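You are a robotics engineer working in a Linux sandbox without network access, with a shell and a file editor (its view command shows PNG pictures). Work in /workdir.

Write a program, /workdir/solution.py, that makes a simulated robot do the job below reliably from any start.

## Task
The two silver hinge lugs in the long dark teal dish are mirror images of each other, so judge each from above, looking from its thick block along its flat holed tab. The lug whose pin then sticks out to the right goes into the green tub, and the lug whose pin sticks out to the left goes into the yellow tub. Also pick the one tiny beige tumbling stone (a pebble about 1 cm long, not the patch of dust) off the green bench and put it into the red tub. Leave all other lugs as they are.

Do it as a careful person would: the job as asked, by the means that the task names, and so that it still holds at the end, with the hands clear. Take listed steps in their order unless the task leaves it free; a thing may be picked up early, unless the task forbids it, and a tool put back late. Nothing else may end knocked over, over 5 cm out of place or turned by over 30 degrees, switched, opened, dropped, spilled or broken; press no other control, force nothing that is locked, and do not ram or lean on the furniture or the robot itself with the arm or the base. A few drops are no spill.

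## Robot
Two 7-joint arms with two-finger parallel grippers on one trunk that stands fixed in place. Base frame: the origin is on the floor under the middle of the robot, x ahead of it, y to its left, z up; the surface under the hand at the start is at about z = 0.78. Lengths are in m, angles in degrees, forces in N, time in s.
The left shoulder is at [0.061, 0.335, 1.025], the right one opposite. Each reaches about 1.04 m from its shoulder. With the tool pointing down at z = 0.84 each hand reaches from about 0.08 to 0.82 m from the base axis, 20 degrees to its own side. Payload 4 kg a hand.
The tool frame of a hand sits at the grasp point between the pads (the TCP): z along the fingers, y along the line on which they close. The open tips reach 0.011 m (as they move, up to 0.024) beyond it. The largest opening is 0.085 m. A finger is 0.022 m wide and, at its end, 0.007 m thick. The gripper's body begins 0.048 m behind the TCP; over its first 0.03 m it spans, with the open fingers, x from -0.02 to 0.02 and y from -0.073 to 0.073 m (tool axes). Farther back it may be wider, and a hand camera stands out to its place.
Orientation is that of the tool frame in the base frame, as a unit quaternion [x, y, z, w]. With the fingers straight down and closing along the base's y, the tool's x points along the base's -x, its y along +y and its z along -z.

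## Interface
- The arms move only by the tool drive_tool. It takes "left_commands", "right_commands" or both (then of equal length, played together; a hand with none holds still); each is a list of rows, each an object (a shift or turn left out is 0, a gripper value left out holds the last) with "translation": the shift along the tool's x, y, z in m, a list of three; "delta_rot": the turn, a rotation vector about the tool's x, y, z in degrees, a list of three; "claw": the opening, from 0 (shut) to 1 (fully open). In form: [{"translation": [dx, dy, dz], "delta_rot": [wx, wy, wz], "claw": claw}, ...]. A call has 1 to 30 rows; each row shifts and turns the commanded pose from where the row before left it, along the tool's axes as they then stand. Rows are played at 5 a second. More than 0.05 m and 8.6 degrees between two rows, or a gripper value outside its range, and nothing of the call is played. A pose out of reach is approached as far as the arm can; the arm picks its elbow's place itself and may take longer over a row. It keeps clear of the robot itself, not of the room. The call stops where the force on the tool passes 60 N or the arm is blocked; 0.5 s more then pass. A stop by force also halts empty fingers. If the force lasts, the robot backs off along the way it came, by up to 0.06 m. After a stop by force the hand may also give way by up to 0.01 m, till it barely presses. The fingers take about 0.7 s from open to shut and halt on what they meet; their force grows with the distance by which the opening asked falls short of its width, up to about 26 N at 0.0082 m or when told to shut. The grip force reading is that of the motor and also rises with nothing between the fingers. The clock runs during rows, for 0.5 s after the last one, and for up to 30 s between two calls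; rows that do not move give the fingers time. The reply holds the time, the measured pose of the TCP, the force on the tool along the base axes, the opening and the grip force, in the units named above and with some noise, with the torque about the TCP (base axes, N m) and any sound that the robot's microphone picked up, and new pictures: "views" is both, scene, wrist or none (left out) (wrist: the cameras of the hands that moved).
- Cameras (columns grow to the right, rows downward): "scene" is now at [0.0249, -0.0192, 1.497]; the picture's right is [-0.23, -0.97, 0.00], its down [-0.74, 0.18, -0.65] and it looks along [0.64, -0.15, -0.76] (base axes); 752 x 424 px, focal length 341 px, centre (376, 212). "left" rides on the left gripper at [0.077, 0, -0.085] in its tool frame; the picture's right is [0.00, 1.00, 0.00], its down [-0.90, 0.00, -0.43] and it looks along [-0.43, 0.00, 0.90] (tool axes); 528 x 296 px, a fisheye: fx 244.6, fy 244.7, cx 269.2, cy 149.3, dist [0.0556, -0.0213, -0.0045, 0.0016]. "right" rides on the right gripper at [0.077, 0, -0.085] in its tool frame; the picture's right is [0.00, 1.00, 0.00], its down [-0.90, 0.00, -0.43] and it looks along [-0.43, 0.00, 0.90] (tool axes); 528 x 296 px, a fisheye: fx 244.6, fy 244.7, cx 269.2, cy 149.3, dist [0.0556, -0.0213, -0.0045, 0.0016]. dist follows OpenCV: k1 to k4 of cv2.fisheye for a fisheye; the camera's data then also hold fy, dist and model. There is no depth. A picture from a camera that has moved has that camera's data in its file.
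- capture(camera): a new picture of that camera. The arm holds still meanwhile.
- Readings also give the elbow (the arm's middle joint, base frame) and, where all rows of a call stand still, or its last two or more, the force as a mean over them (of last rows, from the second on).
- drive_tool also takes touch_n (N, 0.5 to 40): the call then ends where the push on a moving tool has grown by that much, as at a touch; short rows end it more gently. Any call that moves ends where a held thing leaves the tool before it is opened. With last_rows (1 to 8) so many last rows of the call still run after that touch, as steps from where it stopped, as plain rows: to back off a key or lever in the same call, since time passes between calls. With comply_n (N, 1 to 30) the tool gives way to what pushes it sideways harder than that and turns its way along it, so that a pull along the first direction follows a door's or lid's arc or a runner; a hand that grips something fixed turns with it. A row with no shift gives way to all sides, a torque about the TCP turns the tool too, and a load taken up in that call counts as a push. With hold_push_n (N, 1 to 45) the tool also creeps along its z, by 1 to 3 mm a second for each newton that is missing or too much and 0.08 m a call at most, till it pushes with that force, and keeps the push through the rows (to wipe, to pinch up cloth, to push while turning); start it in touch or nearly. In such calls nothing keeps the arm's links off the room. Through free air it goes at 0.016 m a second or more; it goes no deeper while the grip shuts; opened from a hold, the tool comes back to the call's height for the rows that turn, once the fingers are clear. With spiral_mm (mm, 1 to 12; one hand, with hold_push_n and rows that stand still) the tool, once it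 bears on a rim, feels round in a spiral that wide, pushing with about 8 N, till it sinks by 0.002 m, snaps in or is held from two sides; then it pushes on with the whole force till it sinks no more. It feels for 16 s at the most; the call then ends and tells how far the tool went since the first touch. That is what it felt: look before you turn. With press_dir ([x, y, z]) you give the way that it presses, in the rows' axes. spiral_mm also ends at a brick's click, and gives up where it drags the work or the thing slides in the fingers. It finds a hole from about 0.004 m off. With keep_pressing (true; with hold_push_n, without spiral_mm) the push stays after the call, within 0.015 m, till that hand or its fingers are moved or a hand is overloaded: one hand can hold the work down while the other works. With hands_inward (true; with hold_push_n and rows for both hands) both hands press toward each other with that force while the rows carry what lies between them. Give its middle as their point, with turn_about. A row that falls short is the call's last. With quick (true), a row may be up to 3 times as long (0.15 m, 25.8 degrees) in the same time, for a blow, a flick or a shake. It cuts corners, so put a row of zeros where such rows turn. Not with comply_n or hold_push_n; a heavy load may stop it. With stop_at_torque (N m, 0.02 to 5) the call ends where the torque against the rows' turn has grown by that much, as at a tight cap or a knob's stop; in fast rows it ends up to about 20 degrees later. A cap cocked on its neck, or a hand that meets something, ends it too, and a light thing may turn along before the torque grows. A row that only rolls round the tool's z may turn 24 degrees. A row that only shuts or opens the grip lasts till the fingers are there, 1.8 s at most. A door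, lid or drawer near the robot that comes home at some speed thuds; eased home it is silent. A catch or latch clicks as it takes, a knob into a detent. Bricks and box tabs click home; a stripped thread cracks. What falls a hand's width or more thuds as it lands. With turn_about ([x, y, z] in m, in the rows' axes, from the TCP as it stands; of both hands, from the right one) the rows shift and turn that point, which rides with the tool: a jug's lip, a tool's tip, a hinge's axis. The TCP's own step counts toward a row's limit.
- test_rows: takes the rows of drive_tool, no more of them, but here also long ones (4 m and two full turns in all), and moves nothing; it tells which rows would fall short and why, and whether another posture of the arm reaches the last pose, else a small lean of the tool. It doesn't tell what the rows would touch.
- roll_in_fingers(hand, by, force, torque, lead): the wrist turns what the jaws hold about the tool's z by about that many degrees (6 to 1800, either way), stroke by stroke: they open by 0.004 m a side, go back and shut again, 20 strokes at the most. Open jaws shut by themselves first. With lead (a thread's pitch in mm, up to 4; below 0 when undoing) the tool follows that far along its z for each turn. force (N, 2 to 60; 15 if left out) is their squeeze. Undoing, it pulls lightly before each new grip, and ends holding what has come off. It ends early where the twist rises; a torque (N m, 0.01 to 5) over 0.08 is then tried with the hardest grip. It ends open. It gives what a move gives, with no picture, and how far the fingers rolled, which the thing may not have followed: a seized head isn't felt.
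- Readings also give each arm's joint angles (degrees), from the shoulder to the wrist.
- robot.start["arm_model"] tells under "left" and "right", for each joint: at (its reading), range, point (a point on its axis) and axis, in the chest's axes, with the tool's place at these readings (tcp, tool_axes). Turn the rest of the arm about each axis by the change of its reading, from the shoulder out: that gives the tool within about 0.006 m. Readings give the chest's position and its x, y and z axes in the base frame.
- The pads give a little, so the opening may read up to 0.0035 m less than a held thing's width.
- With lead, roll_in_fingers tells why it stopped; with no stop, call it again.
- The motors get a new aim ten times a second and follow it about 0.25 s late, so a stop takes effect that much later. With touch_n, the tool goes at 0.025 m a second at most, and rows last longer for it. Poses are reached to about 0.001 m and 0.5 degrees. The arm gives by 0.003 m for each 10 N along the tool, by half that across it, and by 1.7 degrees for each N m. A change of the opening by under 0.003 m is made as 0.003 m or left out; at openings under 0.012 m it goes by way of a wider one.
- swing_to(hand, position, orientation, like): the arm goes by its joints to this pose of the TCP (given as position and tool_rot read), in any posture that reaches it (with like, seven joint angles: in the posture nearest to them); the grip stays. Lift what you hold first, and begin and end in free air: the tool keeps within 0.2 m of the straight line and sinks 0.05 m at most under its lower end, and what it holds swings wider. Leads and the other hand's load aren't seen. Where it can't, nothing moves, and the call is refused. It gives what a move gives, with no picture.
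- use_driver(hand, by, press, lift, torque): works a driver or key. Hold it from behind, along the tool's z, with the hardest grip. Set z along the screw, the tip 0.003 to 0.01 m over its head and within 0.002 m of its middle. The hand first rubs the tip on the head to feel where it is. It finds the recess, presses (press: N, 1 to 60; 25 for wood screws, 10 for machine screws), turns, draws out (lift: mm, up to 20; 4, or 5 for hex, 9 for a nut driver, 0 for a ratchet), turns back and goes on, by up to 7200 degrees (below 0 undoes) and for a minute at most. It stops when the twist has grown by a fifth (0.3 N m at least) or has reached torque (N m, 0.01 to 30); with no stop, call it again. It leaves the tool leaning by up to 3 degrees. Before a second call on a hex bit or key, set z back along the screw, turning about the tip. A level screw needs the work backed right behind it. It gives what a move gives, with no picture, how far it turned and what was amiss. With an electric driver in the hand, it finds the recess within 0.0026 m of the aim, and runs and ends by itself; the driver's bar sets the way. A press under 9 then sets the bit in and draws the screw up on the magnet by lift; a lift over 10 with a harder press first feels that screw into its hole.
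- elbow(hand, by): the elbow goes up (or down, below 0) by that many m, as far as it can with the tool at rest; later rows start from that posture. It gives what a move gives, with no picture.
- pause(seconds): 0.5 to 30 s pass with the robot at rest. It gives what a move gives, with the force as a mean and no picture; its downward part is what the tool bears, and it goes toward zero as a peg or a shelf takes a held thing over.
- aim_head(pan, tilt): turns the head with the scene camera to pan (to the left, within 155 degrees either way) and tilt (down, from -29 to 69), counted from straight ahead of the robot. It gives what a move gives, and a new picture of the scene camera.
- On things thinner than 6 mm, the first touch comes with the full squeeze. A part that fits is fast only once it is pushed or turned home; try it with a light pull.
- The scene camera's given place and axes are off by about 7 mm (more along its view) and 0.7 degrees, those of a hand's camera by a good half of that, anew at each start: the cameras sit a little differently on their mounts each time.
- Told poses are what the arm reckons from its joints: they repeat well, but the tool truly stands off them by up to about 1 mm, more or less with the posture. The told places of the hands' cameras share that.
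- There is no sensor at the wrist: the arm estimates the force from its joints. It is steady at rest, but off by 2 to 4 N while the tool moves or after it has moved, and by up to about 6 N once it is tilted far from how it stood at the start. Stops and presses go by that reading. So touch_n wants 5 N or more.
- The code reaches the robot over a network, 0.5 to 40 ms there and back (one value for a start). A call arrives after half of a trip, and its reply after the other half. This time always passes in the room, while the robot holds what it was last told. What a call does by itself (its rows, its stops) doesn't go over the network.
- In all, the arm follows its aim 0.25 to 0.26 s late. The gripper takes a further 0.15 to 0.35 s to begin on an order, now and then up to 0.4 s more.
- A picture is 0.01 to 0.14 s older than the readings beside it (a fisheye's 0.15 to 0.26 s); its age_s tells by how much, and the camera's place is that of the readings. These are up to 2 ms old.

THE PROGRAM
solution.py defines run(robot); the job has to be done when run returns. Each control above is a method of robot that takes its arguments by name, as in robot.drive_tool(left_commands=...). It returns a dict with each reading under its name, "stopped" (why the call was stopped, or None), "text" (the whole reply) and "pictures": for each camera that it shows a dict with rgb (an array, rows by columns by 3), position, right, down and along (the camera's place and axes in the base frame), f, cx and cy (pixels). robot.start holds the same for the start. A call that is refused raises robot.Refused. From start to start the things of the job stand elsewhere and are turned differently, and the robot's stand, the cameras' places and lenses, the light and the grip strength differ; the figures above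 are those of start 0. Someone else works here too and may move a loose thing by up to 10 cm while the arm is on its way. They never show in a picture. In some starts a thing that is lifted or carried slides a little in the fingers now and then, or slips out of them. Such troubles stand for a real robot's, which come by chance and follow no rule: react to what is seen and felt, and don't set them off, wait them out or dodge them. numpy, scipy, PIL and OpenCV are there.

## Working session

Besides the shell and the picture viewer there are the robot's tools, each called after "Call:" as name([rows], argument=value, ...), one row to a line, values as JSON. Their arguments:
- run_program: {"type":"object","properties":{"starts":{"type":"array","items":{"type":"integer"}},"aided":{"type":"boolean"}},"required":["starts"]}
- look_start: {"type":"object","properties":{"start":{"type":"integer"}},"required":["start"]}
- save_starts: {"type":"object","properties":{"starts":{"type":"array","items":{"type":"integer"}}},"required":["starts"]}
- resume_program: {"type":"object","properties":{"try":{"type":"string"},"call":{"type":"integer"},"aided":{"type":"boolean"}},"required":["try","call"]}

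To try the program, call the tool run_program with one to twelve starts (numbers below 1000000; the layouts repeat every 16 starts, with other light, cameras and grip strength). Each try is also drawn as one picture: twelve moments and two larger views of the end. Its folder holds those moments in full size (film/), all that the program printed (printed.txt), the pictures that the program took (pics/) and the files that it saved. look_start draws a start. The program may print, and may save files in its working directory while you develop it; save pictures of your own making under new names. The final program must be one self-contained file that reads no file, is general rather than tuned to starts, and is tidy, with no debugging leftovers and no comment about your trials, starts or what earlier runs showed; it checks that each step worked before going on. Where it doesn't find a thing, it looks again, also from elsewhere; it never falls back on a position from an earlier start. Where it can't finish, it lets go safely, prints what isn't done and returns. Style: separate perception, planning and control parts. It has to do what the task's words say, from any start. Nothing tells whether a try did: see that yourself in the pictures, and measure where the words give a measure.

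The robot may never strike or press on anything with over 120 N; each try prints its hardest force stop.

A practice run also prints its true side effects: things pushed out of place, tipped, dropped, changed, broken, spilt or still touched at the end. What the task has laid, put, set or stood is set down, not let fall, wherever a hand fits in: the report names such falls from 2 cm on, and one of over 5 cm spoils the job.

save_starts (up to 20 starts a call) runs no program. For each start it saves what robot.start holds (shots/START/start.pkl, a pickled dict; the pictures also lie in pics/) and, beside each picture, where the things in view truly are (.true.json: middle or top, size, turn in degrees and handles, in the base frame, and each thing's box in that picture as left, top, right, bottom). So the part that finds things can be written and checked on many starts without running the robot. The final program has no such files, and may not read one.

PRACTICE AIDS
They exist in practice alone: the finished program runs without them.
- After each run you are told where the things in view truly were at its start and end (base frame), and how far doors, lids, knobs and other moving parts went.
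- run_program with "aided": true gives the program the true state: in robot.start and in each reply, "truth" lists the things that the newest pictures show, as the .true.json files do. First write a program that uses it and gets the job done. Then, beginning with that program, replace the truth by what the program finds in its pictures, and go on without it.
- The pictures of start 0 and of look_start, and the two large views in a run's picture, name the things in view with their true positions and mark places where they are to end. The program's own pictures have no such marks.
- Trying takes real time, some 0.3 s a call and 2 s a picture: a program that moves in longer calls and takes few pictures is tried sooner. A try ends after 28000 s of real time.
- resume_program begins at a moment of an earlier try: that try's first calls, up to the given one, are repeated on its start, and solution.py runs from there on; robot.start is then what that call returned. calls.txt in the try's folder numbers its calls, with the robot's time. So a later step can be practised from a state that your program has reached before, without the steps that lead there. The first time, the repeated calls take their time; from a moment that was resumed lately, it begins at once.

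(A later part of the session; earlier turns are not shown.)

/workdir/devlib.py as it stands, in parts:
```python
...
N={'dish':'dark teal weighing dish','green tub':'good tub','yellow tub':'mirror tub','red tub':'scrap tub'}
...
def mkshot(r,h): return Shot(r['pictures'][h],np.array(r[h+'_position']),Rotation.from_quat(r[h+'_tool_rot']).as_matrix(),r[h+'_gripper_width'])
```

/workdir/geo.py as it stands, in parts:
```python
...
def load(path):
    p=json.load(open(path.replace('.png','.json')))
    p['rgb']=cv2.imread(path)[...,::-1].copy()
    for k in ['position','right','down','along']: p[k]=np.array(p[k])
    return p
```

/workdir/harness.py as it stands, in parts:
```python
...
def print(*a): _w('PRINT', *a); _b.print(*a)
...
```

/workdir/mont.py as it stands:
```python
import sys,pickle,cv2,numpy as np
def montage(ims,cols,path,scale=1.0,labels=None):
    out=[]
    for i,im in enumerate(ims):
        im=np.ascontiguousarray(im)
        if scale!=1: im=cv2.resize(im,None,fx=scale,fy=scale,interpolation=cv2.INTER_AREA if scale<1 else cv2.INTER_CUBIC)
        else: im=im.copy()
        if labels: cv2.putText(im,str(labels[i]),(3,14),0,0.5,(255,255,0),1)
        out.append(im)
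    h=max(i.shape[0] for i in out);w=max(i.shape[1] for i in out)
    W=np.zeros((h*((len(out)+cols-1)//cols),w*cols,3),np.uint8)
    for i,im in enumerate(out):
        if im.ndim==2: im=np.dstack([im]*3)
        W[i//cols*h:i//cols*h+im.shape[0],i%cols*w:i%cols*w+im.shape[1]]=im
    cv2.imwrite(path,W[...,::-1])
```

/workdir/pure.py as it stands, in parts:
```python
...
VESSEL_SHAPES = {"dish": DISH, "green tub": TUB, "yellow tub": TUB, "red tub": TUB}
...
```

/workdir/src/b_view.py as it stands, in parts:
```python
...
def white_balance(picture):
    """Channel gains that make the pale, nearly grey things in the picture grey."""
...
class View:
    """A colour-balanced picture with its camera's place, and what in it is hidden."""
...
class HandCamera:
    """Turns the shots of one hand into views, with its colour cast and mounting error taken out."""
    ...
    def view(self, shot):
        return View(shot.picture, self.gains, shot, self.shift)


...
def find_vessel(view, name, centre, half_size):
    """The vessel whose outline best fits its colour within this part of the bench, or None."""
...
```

```bash
cd /workdir; cat src/e_control.py src/f_job.py; cat x_drop.py harness.py build.sh
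```

```text
# ======================================================================================
# Control
# ======================================================================================

ROWS_PER_SECOND, ROWS_PER_CALL, TURN_PER_ROW = 5, 30, 7.0
TRAVEL_SPEED, CARRY_SPEED, LOWERING_SPEED, FEELING_SPEED = 0.2, 0.1, 0.025, 0.005
IDLE_OPENING = 0.022
EMPTY_WIDTH = 0.0015
STILL_ROW = {"translation": [0.0, 0.0, 0.0]}


class Setback(Exception):
    """A step did not work; it may be tried again after a new look."""


class Dropped(Setback):
    """The held part has left the fingers."""


def rows_between(start, goal, count):
    """Equal rows that take the tool from one pose to another."""
    poses = [start.toward(goal, share) for share in np.linspace(0, 1, count + 1)]
    return [{"translation": before.rotation.inv().apply(after.point - before.point).tolist(),
             "delta_rot": np.degrees((before.rotation.inv() * after.rotation).as_rotvec()).tolist()}
            for before, after in zip(poses, poses[1:])]


class Arm:
    """One arm with its gripper and camera."""

    def __init__(self, robot, hand):
        self.robot, self.hand = robot, hand
        self.holding = False
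        self.pose = Pose(np.zeros(3), 0.0)
        self.read(robot.start)
        model = robot.start["arm_model"][hand]
        self.wrist_range = np.array(model["range"][-1])
        self.wrist_sense = -np.sign(np.dot(model["axis"][-1], model["tool_axes"][2]))

    def read(self, reply):
        rotation = Rotation.from_quat(reply[f"{self.hand}_tool_rot"])
        self.pose = Pose.from_reading(reply[f"{self.hand}_position"], rotation, self.pose.yaw)
        self.opening = reply[f"{self.hand}_gripper_width"]
        self.wrist_angle = reply[f"{self.hand}_joint angles"][-1]

    @property
    def reach(self):
        least, most = sorted(self.pose.yaw + self.wrist_sense * (self.wrist_range - self.wrist_angle))
        return Reach(self.hand, self.pose.yaw, least - 10, most + 10)

    def shot(self, reply=None):
        picture = (reply or self.robot.capture(camera=self.hand))["pictures"][self.hand]
        return Shot(picture, self.pose.point, self.pose.rotation.as_matrix(), self.opening)

    def drive(self, rows, **options):
        """Play rows; returns why they were stopped, if they were."""
        try:
            reply = self.robot.drive_tool(**{f"{self.hand}_commands": rows}, **options)
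        except self.robot.Refused as refusal:
            raise Setback(f"the {self.hand} arm refused a move: {refusal}") from refusal
        self.read(reply)
        if self.holding and (self.opening < EMPTY_WIDTH or "left the tool" in (reply["stopped"] or "")):
            self.holding = False
            raise Dropped("it slipped out of the fingers")
        return reply["stopped"]

    def can_follow(self, route):
        rows = []
        for start, goal in zip([self.pose] + route, route):
            rows += rows_between(start, goal, 1 + int(start.gap(goal)[1] / 40))
        return "fall short" not in self.robot.test_rows(**{f"{self.hand}_commands": rows})["text"]

    def move(self, goal, speed, touch=None):
        """Go straight to a pose. With a touch force, end at a touch instead and return True."""
        for _ in range(8):
            distance, turn = self.pose.gap(goal)
            count = int(np.ceil(max(distance / speed * ROWS_PER_SECOND, turn / TURN_PER_ROW, 1)))
            rows = rows_between(self.pose, goal, count)[:ROWS_PER_CALL - 2]
            stopped = self.drive(rows, touch_n=touch) if touch else self.drive(rows + [STILL_ROW] * 2)
            if stopped and touch:
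                return True
            if stopped:
                raise Setback(f"the {self.hand} arm was stopped: {stopped}")
            distance, turn = self.pose.gap(goal)
            if distance < 0.0015 and turn < 1.5:
                return False
            if count == 1:
                break
        if distance > 0.005 or turn > 4:
            raise Setback(f"the {self.hand} arm did not get to its goal")
        return False

    def rise(self):
        if self.pose.point[2] < CARRY_Z - 0.005:
            self.move(self.pose.clear(), CARRY_SPEED)

    def travel(self, goal):
        """Go to a pose in free air, over whatever stands on the bench."""
        self.rise()
        self.move(goal, CARRY_SPEED if self.holding else TRAVEL_SPEED)

    def choose(self, options, route_of, what):
        """The first of some options whose route the arm can follow."""
        for option in islice(options, 40):
            if self.can_follow(route_of(option)):
                return option
        raise Setback(f"the {self.hand} hand has no clear way {what}")

    def feel_down(self, expected, margin):
        """Sink till something is met near the expected pose; returns how far above it that was."""
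        self.move(expected.raised(margin), LOWERING_SPEED, touch=9)
        height = np.inf
        for _ in range(4):
            if not self.move(expected.raised(-0.007), FEELING_SPEED, touch=5):
                raise Setback("the hand felt no floor where it should be")
            before, height = height, self.pose.point[2] - expected.point[2]
            if height < 0.0015 or abs(height - before) < 0.001:
                break
            self.move(self.pose.raised(0.004), LOWERING_SPEED)
        return height

    def set_opening(self, opening):
        self.holding = False
        if abs(opening - self.opening) > 0.002:
            self.drive([{"claw": min(opening / FULL_OPENING, 1.0)}])

    def pick(self, grasp):
        self.set_opening(grasp.opening)
        self.travel(grasp.pose.clear())
        if self.feel_down(grasp.pose, 0.006) > 0.004:
            raise Setback("a finger met something on the way down")
        self.move(self.pose.raised(0.001 + tip_reach(0.01) - tip_reach(grasp.opening)), LOWERING_SPEED)
        self.set_opening(0.0)
        least, most = grasp.widths
        if not least < self.opening < most:
            width = self.opening
            self.set_opening(grasp.opening)
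            raise Setback(f"the fingers shut to {width * 1000:.0f} mm, which is no good grip")
        self.holding = True
        self.rise()

    def put(self, set_down):
        self.travel(set_down.pose.clear())
        if self.feel_down(set_down.pose, 0.012) > 0.02:
            raise Setback("the hand met something well above the floor")
        self.move(self.pose.raised(0.0005), LOWERING_SPEED)
        self.set_opening(set_down.opening)
        self.rise()


# ======================================================================================
# The job
# ======================================================================================

ATTEMPTS = 10


@dataclass(eq=False)
class Errand:
    """One part and the tub it belongs in."""
    label: str
    tub: str
    pin: str = None             # the side of a lug's pin; None for the stone
    xy: np.ndarray = None       # where the part was last seen, set down or lost
    handled: bool = False       # the fingers have been at it, so it may lie any way up
    set_down: bool = False      # it was last let go on the floor of its tub
    done: bool = False


class Job:
    def __init__(self, robot):
        self.arms = {hand: Arm(robot, hand) for hand in SHOULDERS}
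        shots = {hand: arm.shot(robot.start) for hand, arm in self.arms.items()}
        self.cameras = {hand: HandCamera(shot) for hand, shot in shots.items()}
        self.lugs = [Errand("the lug with its pin to the right", "green tub", "right"),
                     Errand("the lug with its pin to the left", "yellow tub", "left")]
        self.errands = self.lugs + [Errand("the stone", "red tub")]
        self.bench = Bench()
        self.arm = None
        scene = robot.start["pictures"]["scene"]
        views = [View(scene, white_balance(scene))] + [self.cameras[hand].view(shots[hand]) for hand in shots]
        for view, name in product(views, VESSEL_SHAPES):
            self.bench.note_vessel(view, name, (0.65, 0.0), (0.3, 0.7))

    # ---- moving and looking

    def park(self, arm):
        if np.linalg.norm(arm.pose.point - PARKING[arm.hand]) > 0.01:
            arm.rise()
            reach = arm.reach
            poses = [Pose(PARKING[arm.hand], yaw) for yaw in sorted(reach.yaws(0, 15), key=reach.turn_cost)]
            arm.travel(arm.choose(poses, lambda pose: [pose], "to its resting place"))

    def use(self, hand):
        """Work with this hand from now on, with the other out of its way."""
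        self.arm = self.arms[hand]
        for arm in self.arms.values():
            if arm is not self.arm:
                self.park(arm)

    def view(self, xy):
        """A view from where the hand is, and the vessels that it shows around a place."""
        arm, camera = self.arm, self.cameras[self.arm.hand]
        if not (camera.calibrated or arm.holding):
            arm.set_opening(FULL_OPENING)
            camera.calibrate(arm.shot())
        if not arm.holding:
            arm.set_opening(IDLE_OPENING)
        view = camera.view(arm.shot())
        return view, self.bench.note_vessels(view, xy)

    def look(self, xy, z, yaw=0.0, past=()):
        arm = self.arm
        arm.rise()
        poses = plan_looks(arm.reach, xy, z, yaw, past)
        arm.travel(arm.choose(poses, lambda pose: [pose], "to look there"))
        return self.view(xy)

    def survey(self, places):
        """Views from high over each of the places that a hand can get to."""
        for xy in places:
            if not self.arm or not self.arm.holding:
                self.use(hand_for(xy))
            try:
                yield (xy, *self.look(xy, SURVEY_Z))
            except Dropped:
                raise
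            except Setback:
                continue

    # ---- finding

    def locate_vessel(self, name):
        """Find a vessel from above; returns the view that shows it, and its middle."""
        known = self.bench.by_name.get(name)
        first = known.xy if known else np.array([0.6, 0.0])
        for xy, view, seen in self.survey(chain(places_around(first) if known else (), places_over_bench(first))):
            vessel = seen.get(name) or self.bench.note_vessel(view, name, xy, 0.25)
            if vessel and np.linalg.norm(vessel.xy - xy) > 0.04:
                view, seen = self.look(vessel.xy, SURVEY_Z)
                vessel = seen.get(name)
            if vessel and vessel.fit > 0.65:
                return view, vessel.xy
        raise Setback(f"the {name} was not found")

    def sightings(self, errand, view, xy, radius):
        """What in a view may be the errand's part, the likeliest first."""
        vessels = self.bench.vessels
        if errand.pin is None:
            return find_stones(view, xy, radius, vessels)
        lugs = find_lugs(view, xy, radius, vessels)
        twin = next(other for other in self.lugs if other is not errand)
        dish = self.bench.by_name["dish"]
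        if not errand.handled:
            judged = [lug for lug in lugs if lug.pin and dish.outside(lug.xy) < 0.05]
            if not twin.handled:
                twin.xy = next((lug.xy for lug in judged if lug.pin == twin.pin and dish.holds(lug.xy)), twin.xy)
            found = sorted((lug for lug in judged if lug.pin == errand.pin), key=lambda lug: dish.outside(lug.xy))
            if found or not twin.done:
                return found
            lugs = [lug for lug in lugs if dish.holds(lug.xy)]

        def is_twin(lug):
            if twin.done:
                return self.bench.by_name[twin.tub].holds(lug.xy)
            return twin.xy is not None and np.linalg.norm(lug.xy - twin.xy) < 0.012

        lugs = [lug for lug in lugs if not is_twin(lug) and not self.bench.is_other(lug)]
        lugs.sort(key=lambda lug: ((errand.pin, None, twin.pin).index(lug.pin), np.linalg.norm(lug.xy - xy)))
        return [lug if lug.pin == errand.pin and lug.score > 0.85 else replace(lug, pin=None) for lug in lugs]

    def search(self, errand):
        """Sightings of the errand's part, in views from ever farther around its last place."""
        first = errand.xy if errand.xy is not None else self.bench.by_name["dish" if errand.pin else errand.tub].xy
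        places = chain(places_around(first), () if errand.pin else places_over_bench(first))
        for xy, view, _ in self.survey(places):
            yield from self.sightings(errand, view, xy, 0.2 if errand.pin else 0.38)

    def obstacles(self, view, part):
        clutter = find_clutter(view, part.xy, 0.12, self.bench.vessels)
        middle = part.xy + (0.008 * unit(part.yaw) if part.pin else 0)
        clutter = clutter[np.linalg.norm(clutter - middle, axis=1) > part.length / 2 + 0.007]
        return Obstacles(part.xy, self.bench.vessels, clutter)

    def close_in(self, errand, part):
        """Look at a sighting from close by till it stays put; returns the part and its grasp, or None."""
        yaw = self.arm.pose.yaw
        for _ in range(5):
            view, _ = self.look(part.xy, CARRY_Z, yaw, self.bench.vessels)
            before, part = part, next(iter(self.sightings(errand, view, part.xy, 0.1)), None)
            if part is None:
                return None
            errand.xy = part.xy
            grasps = plan_grasps(self.arm.reach, part, self.obstacles(view, part))
            grasp = self.arm.choose(grasps, lambda grasp: [grasp.pose.clear(), grasp.pose], "to the part")
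            yaw = grasp.pose.yaw
            if np.linalg.norm(part.xy - before.xy) < 0.004 and abs(yaw - self.arm.pose.yaw) < 50:
                return grasp
        raise Setback("it did not stay in one place")

    def lies_in_tub(self, errand):
        """Whether the part is seen in its tub, from close by or else from higher up."""
        for z, turn in ((CARRY_Z, 0), (SURVEY_Z, 0), (CARRY_Z, 60), (CARRY_Z, -60)):
            view, _ = self.look(self.bench.by_name[errand.tub].xy, z, self.arm.pose.yaw + turn)
            tub = self.bench.by_name[errand.tub]
            if any(tub.holds(part.xy) for part in self.sightings(errand, view, tub.xy, 0.08)):
                return True
        return False

    # ---- handling

    def take(self, errand):
        for part in self.search(errand):
            grasp = self.close_in(errand, part)
            if grasp:
                errand.handled, errand.set_down = True, False
                self.arm.pick(grasp)
                return
        raise Setback("it was not found")

    def set_down_at(self, xy, floor_z):
        arm = self.arm
        obstacles = Obstacles(xy, self.bench.vessels, self.bench.others)
        set_downs = plan_set_downs(arm.reach, xy, floor_z, arm.opening, obstacles)
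        return arm.choose(set_downs, lambda set_down: [set_down.pose.clear(), set_down.pose], "down")

    def bring(self, errand):
        """Carry the held part over its tub, see that the tub is still there, and set the part down."""
        arm = self.arm
        for _ in range(5):
            tub = self.bench.by_name[errand.tub]
            arm.travel(self.set_down_at(tub.xy, tub.floor_z).pose.clear())
            seen = self.view(tub.xy)[1].get(errand.tub)
            if seen is None or seen.fit < 0.6:
                self.locate_vessel(errand.tub)
            elif np.linalg.norm(seen.xy - tub.xy) < 0.012:
                tub = self.bench.by_name[errand.tub]
                errand.xy = tub.xy
                arm.put(self.set_down_at(tub.xy, tub.floor_z))
                errand.set_down = True
                return
        raise Setback(f"the {errand.tub} did not stay in one place")

    def prepare(self, errand):
        """See where the part is to come from and go to, and what else lies there."""
        for name in (errand.tub, "dish") if errand.pin else (errand.tub,):
            view, xy = self.locate_vessel(name)
            self.bench.note_others(view, xy)

    def put_back(self, errand):
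        """Set a part that is still held down where it was taken, rather than let it fall."""
        self.arm.put(self.set_down_at(errand.xy, floor_under(errand.xy, self.bench.vessels)))

    def deliver(self, errand):
        self.prepare(errand)
        for _ in range(ATTEMPTS):
            try:
                if not self.arm.holding:
                    self.take(errand)
                self.bring(errand)
                if self.lies_in_tub(errand):
                    errand.done = True
                    return
                raise Setback(f"it is not seen in the {errand.tub}")
            except Setback as setback:
                print(f"{errand.label}: {setback}")
                if isinstance(setback, Dropped):
                    errand.xy = self.arm.pose.point[:2]
        if self.arm.holding:
            self.put_back(errand)

    def run(self):
        for errand in self.errands:
            try:
                self.deliver(errand)
            except Setback as setback:
                print(f"{errand.label}: {setback}")
        for arm in self.arms.values():
            try:
                self.park(arm)
            except Setback as setback:
                print(setback)
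        for errand in self.errands:
            print(f"{'Done' if errand.done else 'NOT DONE'}: {errand.label} into the {errand.tub}")


def run(robot):
    Job(robot).run()
import random as _rnd
_st = {'k': None, 'n': 0, 'seen': set()}
_take = Job.take
def _take2(self, errand):
    _st['k'] = None
    if errand.label not in _st['seen']: _st['seen'].add(errand.label); _st['k'] = _rnd.SystemRandom().randint(1, 10)
    return _take(self, errand)
Job.take = _take2
_drive = Arm.drive
def _drive2(self, rows, **o):
    moving = [r for r in rows if 'delta_rot' in r]
    if self.holding and _st['k'] is not None and not o and len(moving) > 2:
        if _st['k'] < len(moving):
            k = _st['k']; _st['k'] = None
            rows = [dict(r) for r in moving[:k + 3]]; rows[k]['claw'] = 0.3
            self.holding = False; _drive(self, rows); _w('FORCED DROP', k); self.holding = True
            return _drive(self, [{'claw': 0.0}])
        _st['k'] -= len(moving)
    return _drive(self, rows, **o)
Arm.drive = _drive2


# ---------------- dev harness ----------------
import pickle as _pk, builtins as _b, traceback as _tb, time as _tm
_out = open('out.txt', 'w')
_log = []
def _w(*a): _b.print(*a, file=_out, flush=True)
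def print(*a): _w('PRINT', *a); _b.print(*a)
class _Spy:
    def __init__(s, r): s._r = r; s.start = r.start; s.Refused = r.Refused
    def __getattr__(s, n):
        f = getattr(s._r, n)
        def g(**k):
            r = f(**k)
            h = 'left' if 'left_commands' in k else 'right'
            if n == 'drive_tool':
                _w('  drive', h[0], len(k[h + '_commands']), k.get('touch_n'), 't', r['time_s'], r[h + '_position'], 'w', r[h + '_gripper_width'], 'F', r[h + '_wrist_force'], 'j7', r[h + '_joint angles'][6], (r['stopped'] or '')[:75], r.get('sound') or '')
            elif n == 'test_rows':
                if 'every row' not in r['text']: _w('  test', r['text'][:150])
            elif n == 'capture': s.last = r
            return r
        return g
def _wrap(owner, name, show):
    f = getattr(owner, name) if owner else globals()[name]
    def g(*a, **k):
        r = f(*a, **k); show(r, *a); return r
    if owner: setattr(owner, name, g)
    else: globals()[name] = g
def _P(p): return '%s (%.4f %.4f %.3f) yaw %.0f %.0fx%.0f s%.2f %s' % (p.kind, *p.xy, p.z, p.yaw, p.length * 1e3, p.width * 1e3, p.score, p.pin)
def _showview(r, job, xy):
    v, seen = r; T = job.arm.robot.last.get('truth')
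    _log.append(dict(hand=job.arm.hand, picture=v.picture, tcp=v.shot.tcp, rotation=v.shot.rotation, opening=v.shot.opening, shift=v.shift, gains=job.cameras[job.arm.hand].gains, xy=xy, truth=T, vessels=[(x.name, x.xy, x.yaw, x.fit, x.doubt) for x in job.bench.vessels]))
    _w('VIEW', len(_log) - 1, np.round(xy, 3), 'yaw %.0f lean %.0f' % (job.arm.pose.yaw, np.linalg.norm(job.arm.pose.lean)), ' | '.join('%s (%.3f %.3f) %.0f f%.2f d%.0f' % (n[:3], *s.xy, s.yaw, s.fit, s.doubt * 1e3) for n, s in seen.items() if s))
_wrap(Job, 'view', _showview)
for _n in ('find_lugs', 'find_stones'): _wrap(None, _n, lambda r, *a: _w('   found', ' | '.join(map(_P, r))))
for _n in ('plan_grasps', 'plan_set_downs'): _wrap(None, _n, lambda r, *a, _n=_n: _w('  ', _n, len(r), *(['best', r[0].pose.point.round(4), 'yaw %.0f' % r[0].pose.yaw, r[0].pose.lean.round(0), 'open %.3f cost %.2f clear %.3f' % (r[0].opening, r[0].cost, a[-1].clearance(r[0].pose, r[0].opening))] if r else [])))
_wrap(Arm, 'feel_down', lambda r, *a: _w('   felt %.4f' % r))
_wrap(None, 'calibrate_mount', lambda r, *a: _w('   calib', (r[0] * 1e3).round(1), round(r[1], 2)))
#EXTRA
_run = run
def run(robot):
    try: _run(_Spy(robot))
    except BaseException: _w(_tb.format_exc()); raise
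    finally: _pk.dump(_log, open('log.pkl', 'wb'))
#!/bin/bash
cd /workdir
cat src/[a-z]_*.py > pure.py
if [ "$1" = pure ]; then cp pure.py solution.py; else python - "$1" <<'P'
import sys
h=open('harness.py').read()
if sys.argv[1]: h=h.replace('#EXTRA',open(sys.argv[1]).read())
open('solution.py','w').write(open('pure.py').read()+h)
P
fi
python -m py_compile solution.py && wc -l pure.py
```

```bash
cd /workdir; cat sv.py ev.py; ls runs; cut -c1-220 runs/010_start41/out.txt | head -120
```

```text
import sys,pickle
sys.path.insert(0,'/workdir')
from devlib import *
def getview(d,i):
    v=pickle.load(open(d+'/log.pkl','rb'))[i]
    V=View(v['picture'],v['gains'],Shot(v['picture'],v['tcp'],v['rotation'],v['opening']),v['shift'])
    return V,[Vessel(*x) for x in v['vessels']],v
if __name__=='__main__':
    ims=[];lab=[]
    for a in sys.argv[1:]:
        d,i=a.split(':')
        for k in i.split(','):
            V,_,_=getview('runs/'+d,int(k));ims.append(u8(V.rgb**0.8));lab.append(f'{d}:{k}')
    montage(ims,3 if len(ims)>4 else 2,'/tmp/o.png',labels=lab)
import sys,re,pickle,glob,numpy as np
sys.path.insert(0,'/workdir')
from devlib import *
for d in sorted(sum([glob.glob(f'runs/{a}*') for a in sys.argv[1:]],[])):
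    L=pickle.load(open(d+'/log.pkl','rb'));txt=open(d+'/out.txt').read()
    o=d[5:]+f' v{len(L)} cal '+' '.join(re.findall(r'calib .*\] (\S+)',txt))
    o+=' felt '+' '.join('%.1f'%(float(x)*1e3) for x in re.findall(r'felt (\S+)\n',txt))
    o+=' clear '+' '.join('%d'%(float(x)*1e3) for x in re.findall(r'plan_grasps.*clear (\S+)',txt))
    o+=' tests %d'%txt.count('  test ')
    if L[0]['truth']:
        first={};last={};verr={};ok={}
        for i,v in enumerate(L):
            T=v['truth']
            for t in T:
                n=t['name']
                if n in N.values() or 'stone' in n: first.setdefault(n,t);last[n]=t
            for name,xy,yaw,fit,doubt in v['vessels']:
                t=[t for t in T if t['name']==N[name]]
                if t and np.linalg.norm(xy-v['xy'])<0.14: verr[name]=max(verr.get(name,(0,0)),(round(np.linalg.norm(xy-t[0]['centre'][:2])*1e3),round(abs(wrapped(yaw-t[0]['yaw'],180)))))
            for part,tub in (('hinge lug','green tub'),('mirrored hinge lug','yellow tub'),('tumbling stone','red tub')):
                tb=last.get(N[tub])
                for t in T:
                    if tb and t['name']==part and t['centre'][2]<0.80 and Vessel(tub,np.array(tb['centre'][:2]),tb['yaw']).holds(np.array(t['centre'][:2])): ok[tub[0]]=t['tilt']
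        o+=f' in {ok} verr '+' '.join(f'{k[0]}{a}/{b}' for k,(a,b) in verr.items())
        o+=' stone0 %s'%(np.round(np.array(first['tumbling stone']['centre'][:2])-first['scrap tub']['centre'][:2],3) if 'tumbling stone' in first else None)
        for n in N.values():
            if n in first and np.linalg.norm(np.subtract(first[n]['centre'],last[n]['centre']))>0.002: o+=f' MOVED {n} {first[n]["centre"]}->{last[n]["centre"]}'
    print(o)
    for l in re.findall(r'PRINT (?!Done)(.*)',txt): print('     ',l)
    if 'Traceback' in txt: print(txt[txt.index('Traceback'):])
002_start0
003_start0
004_start0
005_start1
005_start11
005_start2
005_start3
005_start4
005_start6
006_start5
007_start5
008_start0
009_start17
009_start18
009_start19
009_start20
009_start21
009_start22
009_start24
009_start25
009_start27
009_start29
009_start30
009_start31
010_start32
010_start35
010_start36
010_start39
010_start41
010_start42
010_start44
010_start46
   calib [-2.9  5.1  1.4] 0.56
   calib [-0.3  2.3 -0.5] 0.31
  drive l 9 None t 4.9 [0.42, 0.4201, 1.05] w 0.0851 F [1.1, -0.4, -0.6] j7 175.5  
  drive r 11 None t 7.7 [0.6981, -0.0722, 0.9899] w 0.0851 F [0.5, 2.3, -1.0] j7 142.9  
  drive r 1 None t 9.3 [0.698, -0.072, 0.9898] w 0.0224 F [0.6, 2.4, -0.9] j7 142.9  
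VIEW 0 [ 0.704 -0.058] yaw 0 lean 9 gre (0.712 -0.073) 90 f0.57 d21 | yel (0.717 -0.256) 92 f0.86 d9
  drive r 14 None t 12.9 [0.42, -0.4196, 1.0488] w 0.0224 F [-1.0, 0.2, 2.5] j7 163.8  
  drive l 14 None t 16.3 [0.6995, 0.0755, 0.9902] w 0.0851 F [-1.4, -1.1, 0.1] j7 144.1  
  drive l 1 None t 17.7 [0.6994, 0.0756, 0.9901] w 0.022 F [-1.3, -1.1, 0.0] j7 144.1  
VIEW 1 [0.704 0.062] yaw 0 lean 9 gre (0.718 -0.079) 91 f0.84 d9
  drive l 5 None t 19.5 [0.6852, -0.0431, 0.9901] w 0.022 F [0.0, -0.4, 0.1] j7 133.4  
VIEW 2 [ 0.718 -0.079] yaw -0 lean 18 gre (0.718 -0.080) 88 f0.82 d8 | yel (0.717 -0.257) 89 f0.86 d14
  test left hand would fall short: row 1 (row 1: joint 7 at its end (1 is at the shoulder); short by 0.016 m and 1.0 degrees; another posture of the arm reac
  drive l 20 None t 24.5 [0.8582, 0.6566, 0.989] w 0.022 F [0.2, -1.3, -0.6] j7 170.9  
  drive l 3 None t 25.7 [0.8593, 0.655, 0.9897] w 0.022 F [0.0, -1.2, -0.3] j7 170.2  
VIEW 3 [0.993 0.713] yaw 15 lean 39 dis (1.054 0.731) -7 f0.59 d42
  drive l 30 None t 32.5 [0.8654, 0.6221, 0.9914] w 0.022 F [0.9, -1.2, 0.8] j7 -15.2  
  drive l 30 None t 40.1 [0.8656, 0.6183, 0.9901] w 0.022 F [0.6, -1.5, -0.3] j7 -175.2  
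  drive l 30 None t 40.9 [0.8655, 0.6186, 0.9906] w 0.022 F [0.7, -1.6, -0.2] j7 -175.2  
  drive l 30 None t 41.6 [0.8646, 0.6189, 0.9905] w 0.022 F [0.4, -2.5, 1.0] j7 -175.8  
  drive l 30 None t 42.4 [0.8645, 0.6187, 0.9904] w 0.022 F [1.0, -2.3, 0.0] j7 -175.0  
  drive l 30 None t 43.1 [0.8646, 0.6189, 0.9907] w 0.022 F [1.0, -2.2, 0.0] j7 -175.0  
  drive l 30 None t 43.9 [0.8637, 0.6187, 0.9894] w 0.022 F [0.5, -1.9, -1.2] j7 -175.6  
  drive l 30 None t 44.6 [0.8636, 0.6187, 0.9896] w 0.022 F [-0.1, -1.2, -1.0] j7 -174.8  
PRINT the lug with its pin to the right: the left arm did not get to its goal
  drive l 15 None t 48.2 [0.4206, 0.4176, 1.0518] w 0.022 F [-1.1, -0.4, -1.5] j7 -116.2  
  drive l 3 None t 49.3 [0.4207, 0.4198, 1.0497] w 0.022 F [-0.2, -1.9, -2.3] j7 -115.5  
  drive r 11 None t 52.1 [0.7206, -0.2593, 0.9893] w 0.0224 F [1.2, 0.0, 0.1] j7 156.7  
VIEW 4 [ 0.717 -0.256] yaw 0 lean 6 yel (0.718 -0.258) 90 f0.79 d8
  drive r 11 None t 55.2 [0.4197, -0.4196, 1.0496] w 0.0224 F [0.7, 1.1, 0.9] j7 152.0  
  drive l 25 None t 60.9 [0.8664, 0.6155, 0.9891] w 0.022 F [0.1, -0.7, -0.2] j7 -19.0  
VIEW 5 [1.054 0.731] yaw -480 lean 39 dis (1.066 0.631) 82 f0.66 d20
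  drive l 4 None t 62.5 [0.8907, 0.5608, 0.9899] w 0.022 F [1.8, -0.4, 0.4] j7 -24.3  
VIEW 6 [1.066 0.631] yaw -480 lean 39 dis (1.062 0.630) 82 f0.66 d19
  drive l 5 None t 64.4 [0.8916, 0.558, 0.9906] w 0.022 F [-0.1, -1.5, -1.1] j7 -38.4  
VIEW 7 [1.062 0.63 ] yaw -465 lean 39 dis (1.065 0.625) 80 f0.74 d16
   found lug (0.9760 0.6473 0.780) yaw 175 31x23 s0.66 None | lug (0.9830 0.7176 0.780) yaw -158 33x17 s0.57 None | lug (0.9757 0.6748 0.780) yaw -149 15x12 s0.70 None | lug (0.9961 0.5515 0.780) yaw -144 15x9 s0.42 None
  drive l 7 None t 67.4 [0.8627, 0.6416, 0.9892] w 0.022 F [1.4, -0.9, -1.6] j7 -3.5  
VIEW 8 [1.062 0.75 ] yaw -495 lean 39 dis (1.064 0.630) 82 f0.64 d21
   found lug (0.9031 0.8698 0.780) yaw 158 15x12 s0.52 None | lug (0.9480 0.5933 0.780) yaw -3 14x12 s0.73 left | lug (0.9773 0.6386 0.780) yaw 121 35x29 s0.61 None | lug (0.9821 0.7158 0.780) yaw -158 32x14 s0.61 None |
  drive l 17 None t 73.0 [0.9121, 0.4628, 0.9901] w 0.022 F [1.1, 0.5, 0.1] j7 -105.3  
VIEW 9 [1.062 0.51 ] yaw -405 lean 39 dis (1.084 0.634) 79 f0.86 d19
   found lug (0.9163 0.5142 0.780) yaw -152 40x23 s0.67 None | lug (1.0251 0.5682 0.780) yaw 78 17x12 s0.65 None | lug (1.0383 0.6300 0.780) yaw -174 19x15 s0.60 None | lug (1.0551 0.6197 0.784) yaw -146 25x10 s0.57 None
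  drive l 10 None t 76.5 [0.8615, 0.5833, 0.9896] w 0.022 F [1.3, -0.4, 0.7] j7 -139.7  
VIEW 10 [0.982 0.63 ] yaw -360 lean 36 dis (1.057 0.741) -7 f0.65 d40
   found lug (0.9131 0.5017 0.780) yaw 70 18x12 s0.60 None | lug (0.9318 0.8231 0.780) yaw 180 31x10 s0.55 None | lug (0.9796 0.7687 0.784) yaw 59 14x10 s0.53 None | lug (1.0098 0.8243 0.780) yaw -145 30x15 s0.46 None | 
PRINT the lug with its pin to the left: it was not found
  drive l 20 None t 82.6 [0.8693, 0.6245, 0.9901] w 0.022 F [-0.2, -0.3, 0.2] j7 -19.8  
VIEW 11 [1.057 0.741] yaw -480 lean 39 dis (1.064 0.631) 82 f0.65 d21
   found lug (0.9275 0.8569 0.780) yaw 106 13x12 s0.63 None | lug (0.9729 0.6723 0.780) yaw -145 19x12 s0.70 None | lug (1.0496 0.6172 0.784) yaw 59 35x23 s0.59 None | lug (1.0584 0.6458 0.784) yaw 141 29x18 s0.65 None
  drive l 7 None t 85.5 [0.8936, 0.5485, 0.9902] w 0.022 F [0.1, -0.6, 1.0] j7 -54.2  
VIEW 12 [1.057 0.621] yaw -450 lean 39 dis (1.070 0.622) 79 f0.80 d13
   found lug (0.9754 0.6736 0.780) yaw -143 20x12 s0.66 None | lug (0.9974 0.5515 0.780) yaw -143 16x11 s0.47 None | lug (1.0518 0.6170 0.784) yaw 58 33x23 s0.56 None | lug (1.0616 0.6476 0.784) yaw 143 29x20 s0.59 None
  drive l 16 None t 90.2 [0.847, 0.6713, 0.9905] w 0.022 F [1.5, -0.9, 0.0] j7 -133.4  
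VIEW 13 [0.977 0.741] yaw -360 lean 39 dis (1.044 0.720) 5 f0.56 d42
   found lug (1.0250 0.5908 0.780) yaw -165 34x14 s0.58 None | lug (1.0233 0.6443 0.780) yaw 90 39x22 s0.66 None | lug (1.0279 0.5574 0.780) yaw 120 18x12 s0.55 None | lug (1.0348 0.7163 0.780) yaw 165 25x16 s0.66 None |
PRINT the lug with its pin to the left: it was not found
  drive l 20 None t 95.9 [0.8934, 0.5543, 0.9901] w 0.022 F [0.2, -0.1, -0.4] j7 -24.6  
VIEW 14 [1.07  0.622] yaw -480 lean 39 dis (1.061 0.629) 82 f0.66 d19
   found lug (0.9749 0.6753 0.780) yaw -149 16x12 s0.68 None | lug (0.9845 0.7186 0.780) yaw -154 33x20 s0.59 None | lug (1.0205 0.5651 0.780) yaw 74 23x13 s0.66 None | lug (1.0659 0.6841 0.784) yaw 58 22x13 s0.50 None
  drive l 5 None t 98.2 [0.871, 0.6362, 0.99] w 0.022 F [1.1, -1.0, -0.7] j7 -5.2  
VIEW 15 [1.07  0.742] yaw -495 lean 39 dis (1.063 0.630) 82 f0.62 d21
   found lug (0.9418 0.8574 0.780) yaw 93 14x11 s0.64 None | lug (0.9750 0.6727 0.780) yaw -152 15x12 s0.72 None | lug (1.0507 0.6146 0.784) yaw 45 38x17 s0.57 None | lug (1.0565 0.6481 0.784) yaw 143 18x16 s0.60 None
  drive l 14 None t 102.5 [0.9149, 0.4524, 0.9886] w 0.022 F [-0.5, -0.5, -0.1] j7 -91.1  
VIEW 16 [1.07  0.502] yaw -420 lean 39 dis (0.994 0.568) -3 f0.57 d26
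   found lug (1.0366 0.5968 0.780) yaw -164 41x18 s0.57 None
  drive l 10 None t 105.7 [0.8687, 0.5712, 0.9908] w 0.022 F [0.6, -0.3, -0.3] j7 -126.9  
VIEW 17 [0.99  0.622] yaw -375 lean 36 dis (1.059 0.739) -9 f0.63 d38
   found lug (0.8937 0.4492 0.780) yaw 144 28x8 s0.60 None | lug (0.9807 0.7730 0.784) yaw 76 21x14 s0.50 None | lug (1.0085 0.8230 0.780) yaw -145 34x16 s0.46 None | lug (1.0254 0.6459 0.780) yaw 104 37x29 s0.68 None | 
PRINT the lug with its pin to the left: it was not found
  drive l 18 None t 110.9 [0.8716, 0.6237, 0.9903] w 0.022 F [0.0, -0.6, -0.9] j7 -19.9  
VIEW 18 [1.059 0.739] yaw -480 lean 39 dis (1.065 0.631) 82 f0.66 d20
   found lug (0.9298 0.8563 0.780) yaw 123 14x13 s0.61 None | lug (0.9672 0.6916 0.780) yaw 149 29x22 s0.58 None | lug (0.9784 0.6461 0.780) yaw 153 24x13 s0.65 None | lug (0.9808 0.6879 0.780) yaw -112 18x13 s0.73 right
  drive l 7 None t 114.0 [0.8945, 0.5475, 0.9898] w 0.022 F [0.3, -1.6, 0.0] j7 -54.5  
VIEW 19 [1.059 0.619] yaw -450 lean 39 dis (1.070 0.622) 79 f0.79 d14
   found lug (0.9772 0.6480 0.780) yaw 175 33x24 s0.65 None | lug (0.9754 0.6743 0.780) yaw -144 18x12 s0.64 None | lug (0.9971 0.5511 0.780) yaw -153 16x10 s0.46 None | lug (1.0212 0.5649 0.780) yaw 78 23x14 s0.65 None 
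  drive l 16 None t 118.7 [0.8477, 0.6708, 0.9891] w 0.022 F [-0.1, -0.4, -0.8] j7 -133.1  
VIEW 20 [0.979 0.739] yaw -360 lean 39 dis (1.045 0.720) 3 f0.56 d42
   found lug (1.0257 0.5916 0.780) yaw -166 35x15 s0.56 None | lug (1.0273 0.6427 0.780) yaw -136 37x36 s0.69 None | lug (1.0309 0.7334 0.780) yaw -167 18x9 s0.42 None | lug (1.0476 0.6748 0.780) yaw 51 28x14 s0.55 None 
PRINT the lug with its pin to the left: it was not found
  drive l 20 None t 124.4 [0.8934, 0.5536, 0.9907] w 0.022 F [0.6, -0.1, -0.4] j7 -24.7  
VIEW 21 [1.07  0.622] yaw -480 lean 39 dis (1.061 0.629) 82 f0.65 d19
   found lug (1.0195 0.5659 0.780) yaw 69 22x14 s0.66 None | lug (1.0470 0.6190 0.784) yaw 177 34x29 s0.67 None
  drive l 5 None t 126.6 [0.87, 0.6369, 0.9894] w 0.022 F [1.0, -1.6, -0.8] j7 -5.7  
VIEW 22 [1.07  0.742] yaw -495 lean 39 dis (1.063 0.632) 82 f0.64 d21
   found lug (0.9409 0.8573 0.780) yaw 94 15x11 s0.64 None | lug (0.9809 0.6876 0.780) yaw -112 15x12 s0.73 right | lug (0.9855 0.7173 0.780) yaw -153 27x15 s0.59 None | lug (1.0472 0.6186 0.784) yaw -145 35x25 s0.64 Non
  drive l 14 None t 131.1 [0.9141, 0.4523, 0.9891] w 0.022 F [0.2, -2.8, -0.5] j7 -91.1  
VIEW 23 [1.07  0.502] yaw -420 lean 39 dis (1.080 0.631) 78 f0.71 d24
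   found lug (1.0481 0.5780 0.784) yaw 159 21x14 s0.56 None
  drive l 10 None t 134.3 [0.8676, 0.5705, 0.9894] w 0.022 F [0.7, 0.3, -0.9] j7 -126.1  
VIEW 24 [0.99  0.622] yaw -375 lean 36 dis (1.057 0.739) -9 f0.62 d39
   found lug (0.9797 0.7724 0.784) yaw 60 18x13 s0.48 None | lug (1.0073 0.8233 0.780) yaw -145 33x15 s0.46 None | lug (1.0177 0.6571 0.780) yaw -176 16x10 s0.64 None | lug (1.0256 0.6332 0.780) yaw -175 19x12 s0.61 None
PRINT the lug with its pin to the left: it was not found
  drive l 18 None t 139.7 [0.8695, 0.6239, 0.9903] w 0.022 F [0.5, -2.7, -0.9] j7 -20.0  
VIEW 25 [1.057 0.739] yaw -480 lean 39 dis (1.065 0.631) 82 f0.67 d20
   found lug (0.9282 0.8581 0.780) yaw 102 14x13 s0.62 None | lug (0.9756 0.6465 0.780) yaw 171 31x17 s0.66 None | lug (0.9816 0.6883 0.780) yaw -112 15x13 s0.74 right | lug (1.0592 0.6457 0.784) yaw 139 30x19 s0.58 None
  drive l 7 None t 142.7 [0.8942, 0.5469, 0.9895] w 0.022 F [0.8, -1.1, -0.6] j7 -54.2  
VIEW 26 [1.057 0.619] yaw -450 lean 39 dis (1.070 0.622) 79 f0.79 d14
   found lug (0.9773 0.6484 0.780) yaw 176 33x23 s0.63 None | lug (0.9750 0.6739 0.780) yaw -141 19x12 s0.61 None | lug (1.0168 0.6744 0.780) yaw 134 14x10 s0.60 None | lug (1.0209 0.5615 0.780) yaw 76 16x13 s0.63 None |
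  drive l 16 None t 147.5 [0.8464, 0.6712, 0.9899] w 0.022 F [-0.9, -0.2, -0.4] j7 -133.5  
VIEW 27 [0.977 0.739] yaw -360 lean 39 dis (1.044 0.719) 4 f0.56 d42
   found lug (1.0272 0.5908 0.780) yaw -168 38x17 s0.58 None | lug (1.0293 0.6425 0.780) yaw 71 40x36 s0.62 None | lug (1.0339 0.7154 0.780) yaw 164 27x16 s0.67 None | lug (1.0485 0.6740 0.780) yaw 54 27x16 s0.58 None | 
PRINT the lug with its pin to the left: it was not found
  drive l 20 None t 153.6 [0.8937, 0.554, 0.99] w 0.022 F [0.0, -1.3, -1.0] j7 -24.5  
VIEW 28 [1.07  0.622] yaw -480 lean 39 dis (1.061 0.629) 82 f0.66 d19
   found lug (0.9774 0.6406 0.780) yaw 114 40x32 s0.53 None | lug (0.9745 0.6753 0.780) yaw -151 16x13 s0.66 None | lug (0.9953 0.5524 0.780) yaw -136 15x12 s0.43 None | lug (1.0205 0.5656 0.780) yaw 71 22x12 s0.59 None
  drive l 5 None t 156.1 [0.8699, 0.6361, 0.9901] w 0.022 F [0.4, -1.5, -1.6] j7 -5.3  
VIEW 29 [1.07  0.742] yaw -495 lean 39 dis (1.063 0.630) 82 f0.62 d21
   found lug (0.9752 0.6457 0.780) yaw 169 31x18 s0.68 None | lug (0.9700 0.7322 0.780) yaw 88 18x8 s0.38 None | lug (0.9738 0.6723 0.780) yaw 47 16x12 s0.71 None
  drive l 14 None t 160.3 [0.9153, 0.4526, 0.9899] w 0.022 F [1.6, 0.3, -0.2] j7 -91.5  
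VIEW 30 [1.07  0.502] yaw -420 lean 39 dis (0.993 0.571) -2 f0.55 d27
   found lug (1.0363 0.5909 0.780) yaw -172 41x34 s0.49 None
  drive l 10 None t 163.5 [0.8674, 0.571, 0.9893] w 0.022 F [0.9, -2.4, -1.0] j7 -126.2  
VIEW 31 [0.99  0.622] yaw -375 lean 36 dis (1.058 0.739) -8 f0.63 d39
   found lug (0.9802 0.7712 0.784) yaw 64 20x14 s0.48 None | lug (1.0085 0.8225 0.780) yaw -146 33x16 s0.46 None | lug (1.0206 0.6444 0.780) yaw 108 38x21 s0.61 None | lug (1.0483 0.6750 0.780) yaw -142 29x14 s0.56 None 
PRINT the lug with its pin to the left: it was not found
  drive l 18 None t 168.8 [0.8706, 0.6229, 0.9901] w 0.022 F [-0.1, -1.2, -1.3] j7 -20.3  
VIEW 32 [1.058 0.739] yaw -480 lean 39 dis (1.065 0.631) 82 f0.65 d21
   found lug (0.9299 0.8569 0.780) yaw 148 14x14 s0.61 None | lug (0.9753 0.6461 0.780) yaw 175 32x16 s0.63 None | lug (0.9737 0.6726 0.780) yaw -148 20x13 s0.69 None | lug (1.0451 0.5819 0.784) yaw 106 24x22 s0.56 None 
  drive l 7 None t 171.8 [0.8939, 0.5475, 0.99] w 0.022 F [0.4, -0.9, -0.5] j7 -54.4  
```

```bash
cd /workdir; ls runs/010_start41 runs/010_start41/pics | head -30; cat devlib.py; cat st.py; ls shots | tr '\n' ' '
```

```text
runs/010_start41:
calls.txt
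film
film.png
log.pkl
out.txt
pics
printed.txt
solution.py

runs/010_start41/pics:
000_left.json
000_left.png
000_right.json
000_right.png
000_scene.json
000_scene.png
007_right.json
007_right.png
014_left.json
014_left.png
018_left.json
018_left.png
024_left.json
024_left.png
042_right.json
042_right.png
049_left.json
049_left.png
052_left.json
import pickle,json,glob,sys
exec(''.join(open(f).read() for f in sorted(glob.glob('/workdir/src/[a-z]_*.py'))))
from mont import montage
N={'dish':'dark teal weighing dish','green tub':'good tub','yellow tub':'mirror tub','red tub':'scrap tub'}
AX=np.array([[0,1,0],[-0.9031,0,-0.4294],[-0.4294,0,0.9031]]);MT=np.array([0.077,0,-0.0845])
def picshot(p,w):
    R=camera_axes(p).T@AX
    return Shot(p,np.array(p['position'])-R@MT,R,w)
def u8(x): return (np.clip(x,0,1)*255).astype(np.uint8)
W={'dish_closed':0,'dish_open':0.085,'lug':0.04,'lug_low':0.04,'lifted':0.028,'tub':0.028,'released':0.04,'survey_closed':0,'survey_open':0.085,'s1':0,'s2':0,'stone':0.022,'gripped':0.028,'down':0.028}
def old_views(run):
    L=pickle.load(open(run+'/log.pkl','rb'));out=[]
    for h in ['right','left']:
        g=white_balance(L[0]['pictures'][h])
        S=[(r,picshot(r['pictures'][h],W[r['tag']])) for r in L[1:] if h in r['pictures']]
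        m,c=calibrate_mount([s for r,s in S if r['tag'].endswith('open')][0]);m,c0=(m0:=m,calibrate_mount(mkshot(L[0],h)))[1];print(h,np.round((m0-MT)*1000,1),round(c,2),np.round((m-MT)*1000,1),round(c0,2))
        out+=[(r['tag'],View(s.picture,g,s,m),r['truth']) for r,s in S]
    return out
def mkshot(r,h): return Shot(r['pictures'][h],np.array(r[h+'_position']),Rotation.from_quat(r[h+'_tool_rot']).as_matrix(),r[h+'_gripper_width'])
import sys,glob
from sv import *
rows=[]
for d in sorted(sum([glob.glob(f'runs/{a}*') for a in sys.argv[1:]],[])):
    L=pickle.load(open(d+'/log.pkl','rb'))
    P=[t['centre'][:2] for v in L for t in v['truth'] if 'stone' in t['name'] and t['centre'][2]<0.795]
    for i,v in enumerate(L):
        view=View(v['picture'],v['gains'],Shot(v['picture'],v['tcp'],v['rotation'],v['opening']),v['shift'])
        centre=v['xy'];radius=0.38 if v['tcp'][2]>0.95 else 0.14
        plan = Plan(view, centre, radius + 0.03, BENCH_Z + 0.004, 0.0007 if radius < 0.15 else 0.001)
        rgb = cv2.GaussianBlur(plan.draw(view.rgb), (0, 0), 0.0007 / plan.cell)
        red, green, blue = np.moveaxis(rgb, -1, 0)
        beige = np.minimum(red, green) - blue
        lift = beige - cv2.morphologyEx(beige, cv2.MORPH_OPEN, disc(0.008 / plan.cell))
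        mask = (beige > 0.03) & (lift > 0.03) & (green > 0.62 * red) & (blue > 0.4 * green) & plan.visible
        plain = plan.draw(np.maximum(view.coloured("bench"), view.coloured("red tub")))
        white=rgb.min(axis=2)
        for cells, xy, yaw, length, width in blobs(plan, mask):
            if not (0.004 < length < 0.018 and 0.003 < width and np.linalg.norm(xy - centre) < radius): continue
            distance = np.linalg.norm(plan.xy - xy, axis=-1)
            ring = (distance > 0.009) & (distance < 0.016) & plan.visible
            around = (distance > 0.009) & (distance < 0.03) & plan.visible
            if ring.sum()<20: continue
            brightness = np.percentile(green[cells], 75) / np.median(green[ring])
            alone = plain[ring].mean();specks = mask[around].sum() / cells.sum()
            if not(brightness>1.15 and alone>0.4): continue
            near=distance<0.025
            lvl=(np.percentile(green[cells],75)+np.median(green[ring]))/2
            lab=cv2.connectedComponents(((green>lvl)&near).astype(np.uint8))[1]
            k=np.bincount(lab[cells],minlength=2)[1:].argmax()+1
            spread=distance[lab==k].max() if (lab==k).any() else 0
            true=min(np.linalg.norm(xy-p) for p in P)<0.008
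            rows.append((true,v['tcp'][2]>0.95,np.linalg.norm(xy-view.position[:2]),length*1e3,width*1e3,np.percentile(beige[cells],75),np.percentile((beige/green)[cells],75),brightness,alone,specks,spread*1e3,np.median((red/green)[cells]),d[5:],i,*xy))
pickle.dump(rows,open('/tmp/st.pkl','wb'))
np.set_printoptions(linewidth=200,precision=2,suppress=True)
print('cols: dist len wid beige ratio bright alone specks spread r/g')
for far in (0,1):
    A=np.array([r[2:12] for r in rows if r[0] and r[1]==far]);print('true far',far,len(A));print(np.percentile(A,[0,10,50,90,100],axis=0))
    F=[r for r in rows if not r[0] and r[1]==far];print('false',len(F))
    F=[r for r in F if r[10]<10 and r[6]>0.07 and r[9]<0.8 and r[8]>0.5]
    for r in sorted(F,key=lambda r:-r[8]*r[5])[:10]: print(np.array(r[2:12]),r[12:14],np.round(r[14:],3))
0 1 10 11 12 13 14 15 2 3 4 5 6 7 8 9 
```

Call:
save_starts(starts=[41])

```text
shots/41: start.pkl, pics/000_scene.true.json, pics/000_right.true.json, pics/000_left.true.json
```

```bash
cd /workdir; cat > init.py <<'E'
import sys,pickle,glob
from devlib import *
for d in sys.argv[1:]:
    S=pickle.load(open(f'shots/{d}/start.pkl','rb'))
    T={t['name']:t for c in ('scene','left','right') for t in (lambda j: j if isinstance(j,list) else j.get('things',j))(json.load(open(f'shots/{d}/pics/000_{c}.true.json')))}
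    sc=S['pictures']['scene']
    views=[View(sc,white_balance(sc))]+[HandCamera(mkshot(S,h)).view(mkshot(S,h)) for h in ('left','right')]
    o=f'{d}: '
    for name in VESSEL_SHAPES:
        o+=f'\n   {name:10s}'
        for k,v in zip('SLR',views):
            s=find_vessel(v,name,(0.65,0),(0.3,0.7))
            t=T.get(N[name])
            o+=f' {k}: '+(f'f{s.fit:.2f} d{s.doubt*1e3:3.0f} e{np.linalg.norm(s.xy-t["centre"][:2])*1e3:4.0f}' if s else '-'*16)
    print(o)
E
python init.py 41 9 0; python - <<'E'
from PIL import Image
a=[Image.open(f'/workdir/shots/41/pics/000_{c}.png') for c in ('scene','left','right')]
W=Image.new('RGB',(1056,424+296));W.paste(a[0],(0,0));W.paste(a[1],(0,424));W.paste(a[2],(528,424));W.save('/tmp/o.png')
E
```

```text
41: 
   dish       S: f0.76 d 47 e   9 L: f0.81 d 18 e   6 R: f0.85 d 86 e1046
   green tub  S: f0.55 d 63 e  27 L: ---------------- R: ----------------
   yellow tub S: f0.67 d 57 e  12 L: f0.74 d 29 e  11 R: f0.60 d 28 e  19
   red tub    S: f0.85 d 40 e   9 L: f0.80 d  8 e   2 R: f0.87 d 19 e   7
9: 
   dish       S: f0.69 d 50 e  30 L: f0.76 d 22 e   8 R: f0.93 d  5 e   1
   green tub  S: f0.78 d 48 e  37 L: ---------------- R: ----------------
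   yellow tub S: f0.65 d 57 e  42 L: f0.63 d 37 e   9 R: f0.85 d 12 e   7
   red tub    S: f0.86 d 39 e  25 L: f0.81 d  7 e   3 R: f0.86 d 22 e   4
0: 
   dish       S: f0.75 d 50 e  33 L: f0.74 d 27 e   5 R: f0.87 d  6 e   3
   green tub  S: f0.59 d 63 e  33 L: ---------------- R: f0.53 d 32 e  24
   yellow tub S: f0.85 d 49 e  51 L: ---------------- R: f0.86 d 12 e   2
   red tub    S: f0.84 d 41 e  22 L: f0.85 d  6 e   3 R: f0.88 d 23 e   6
```

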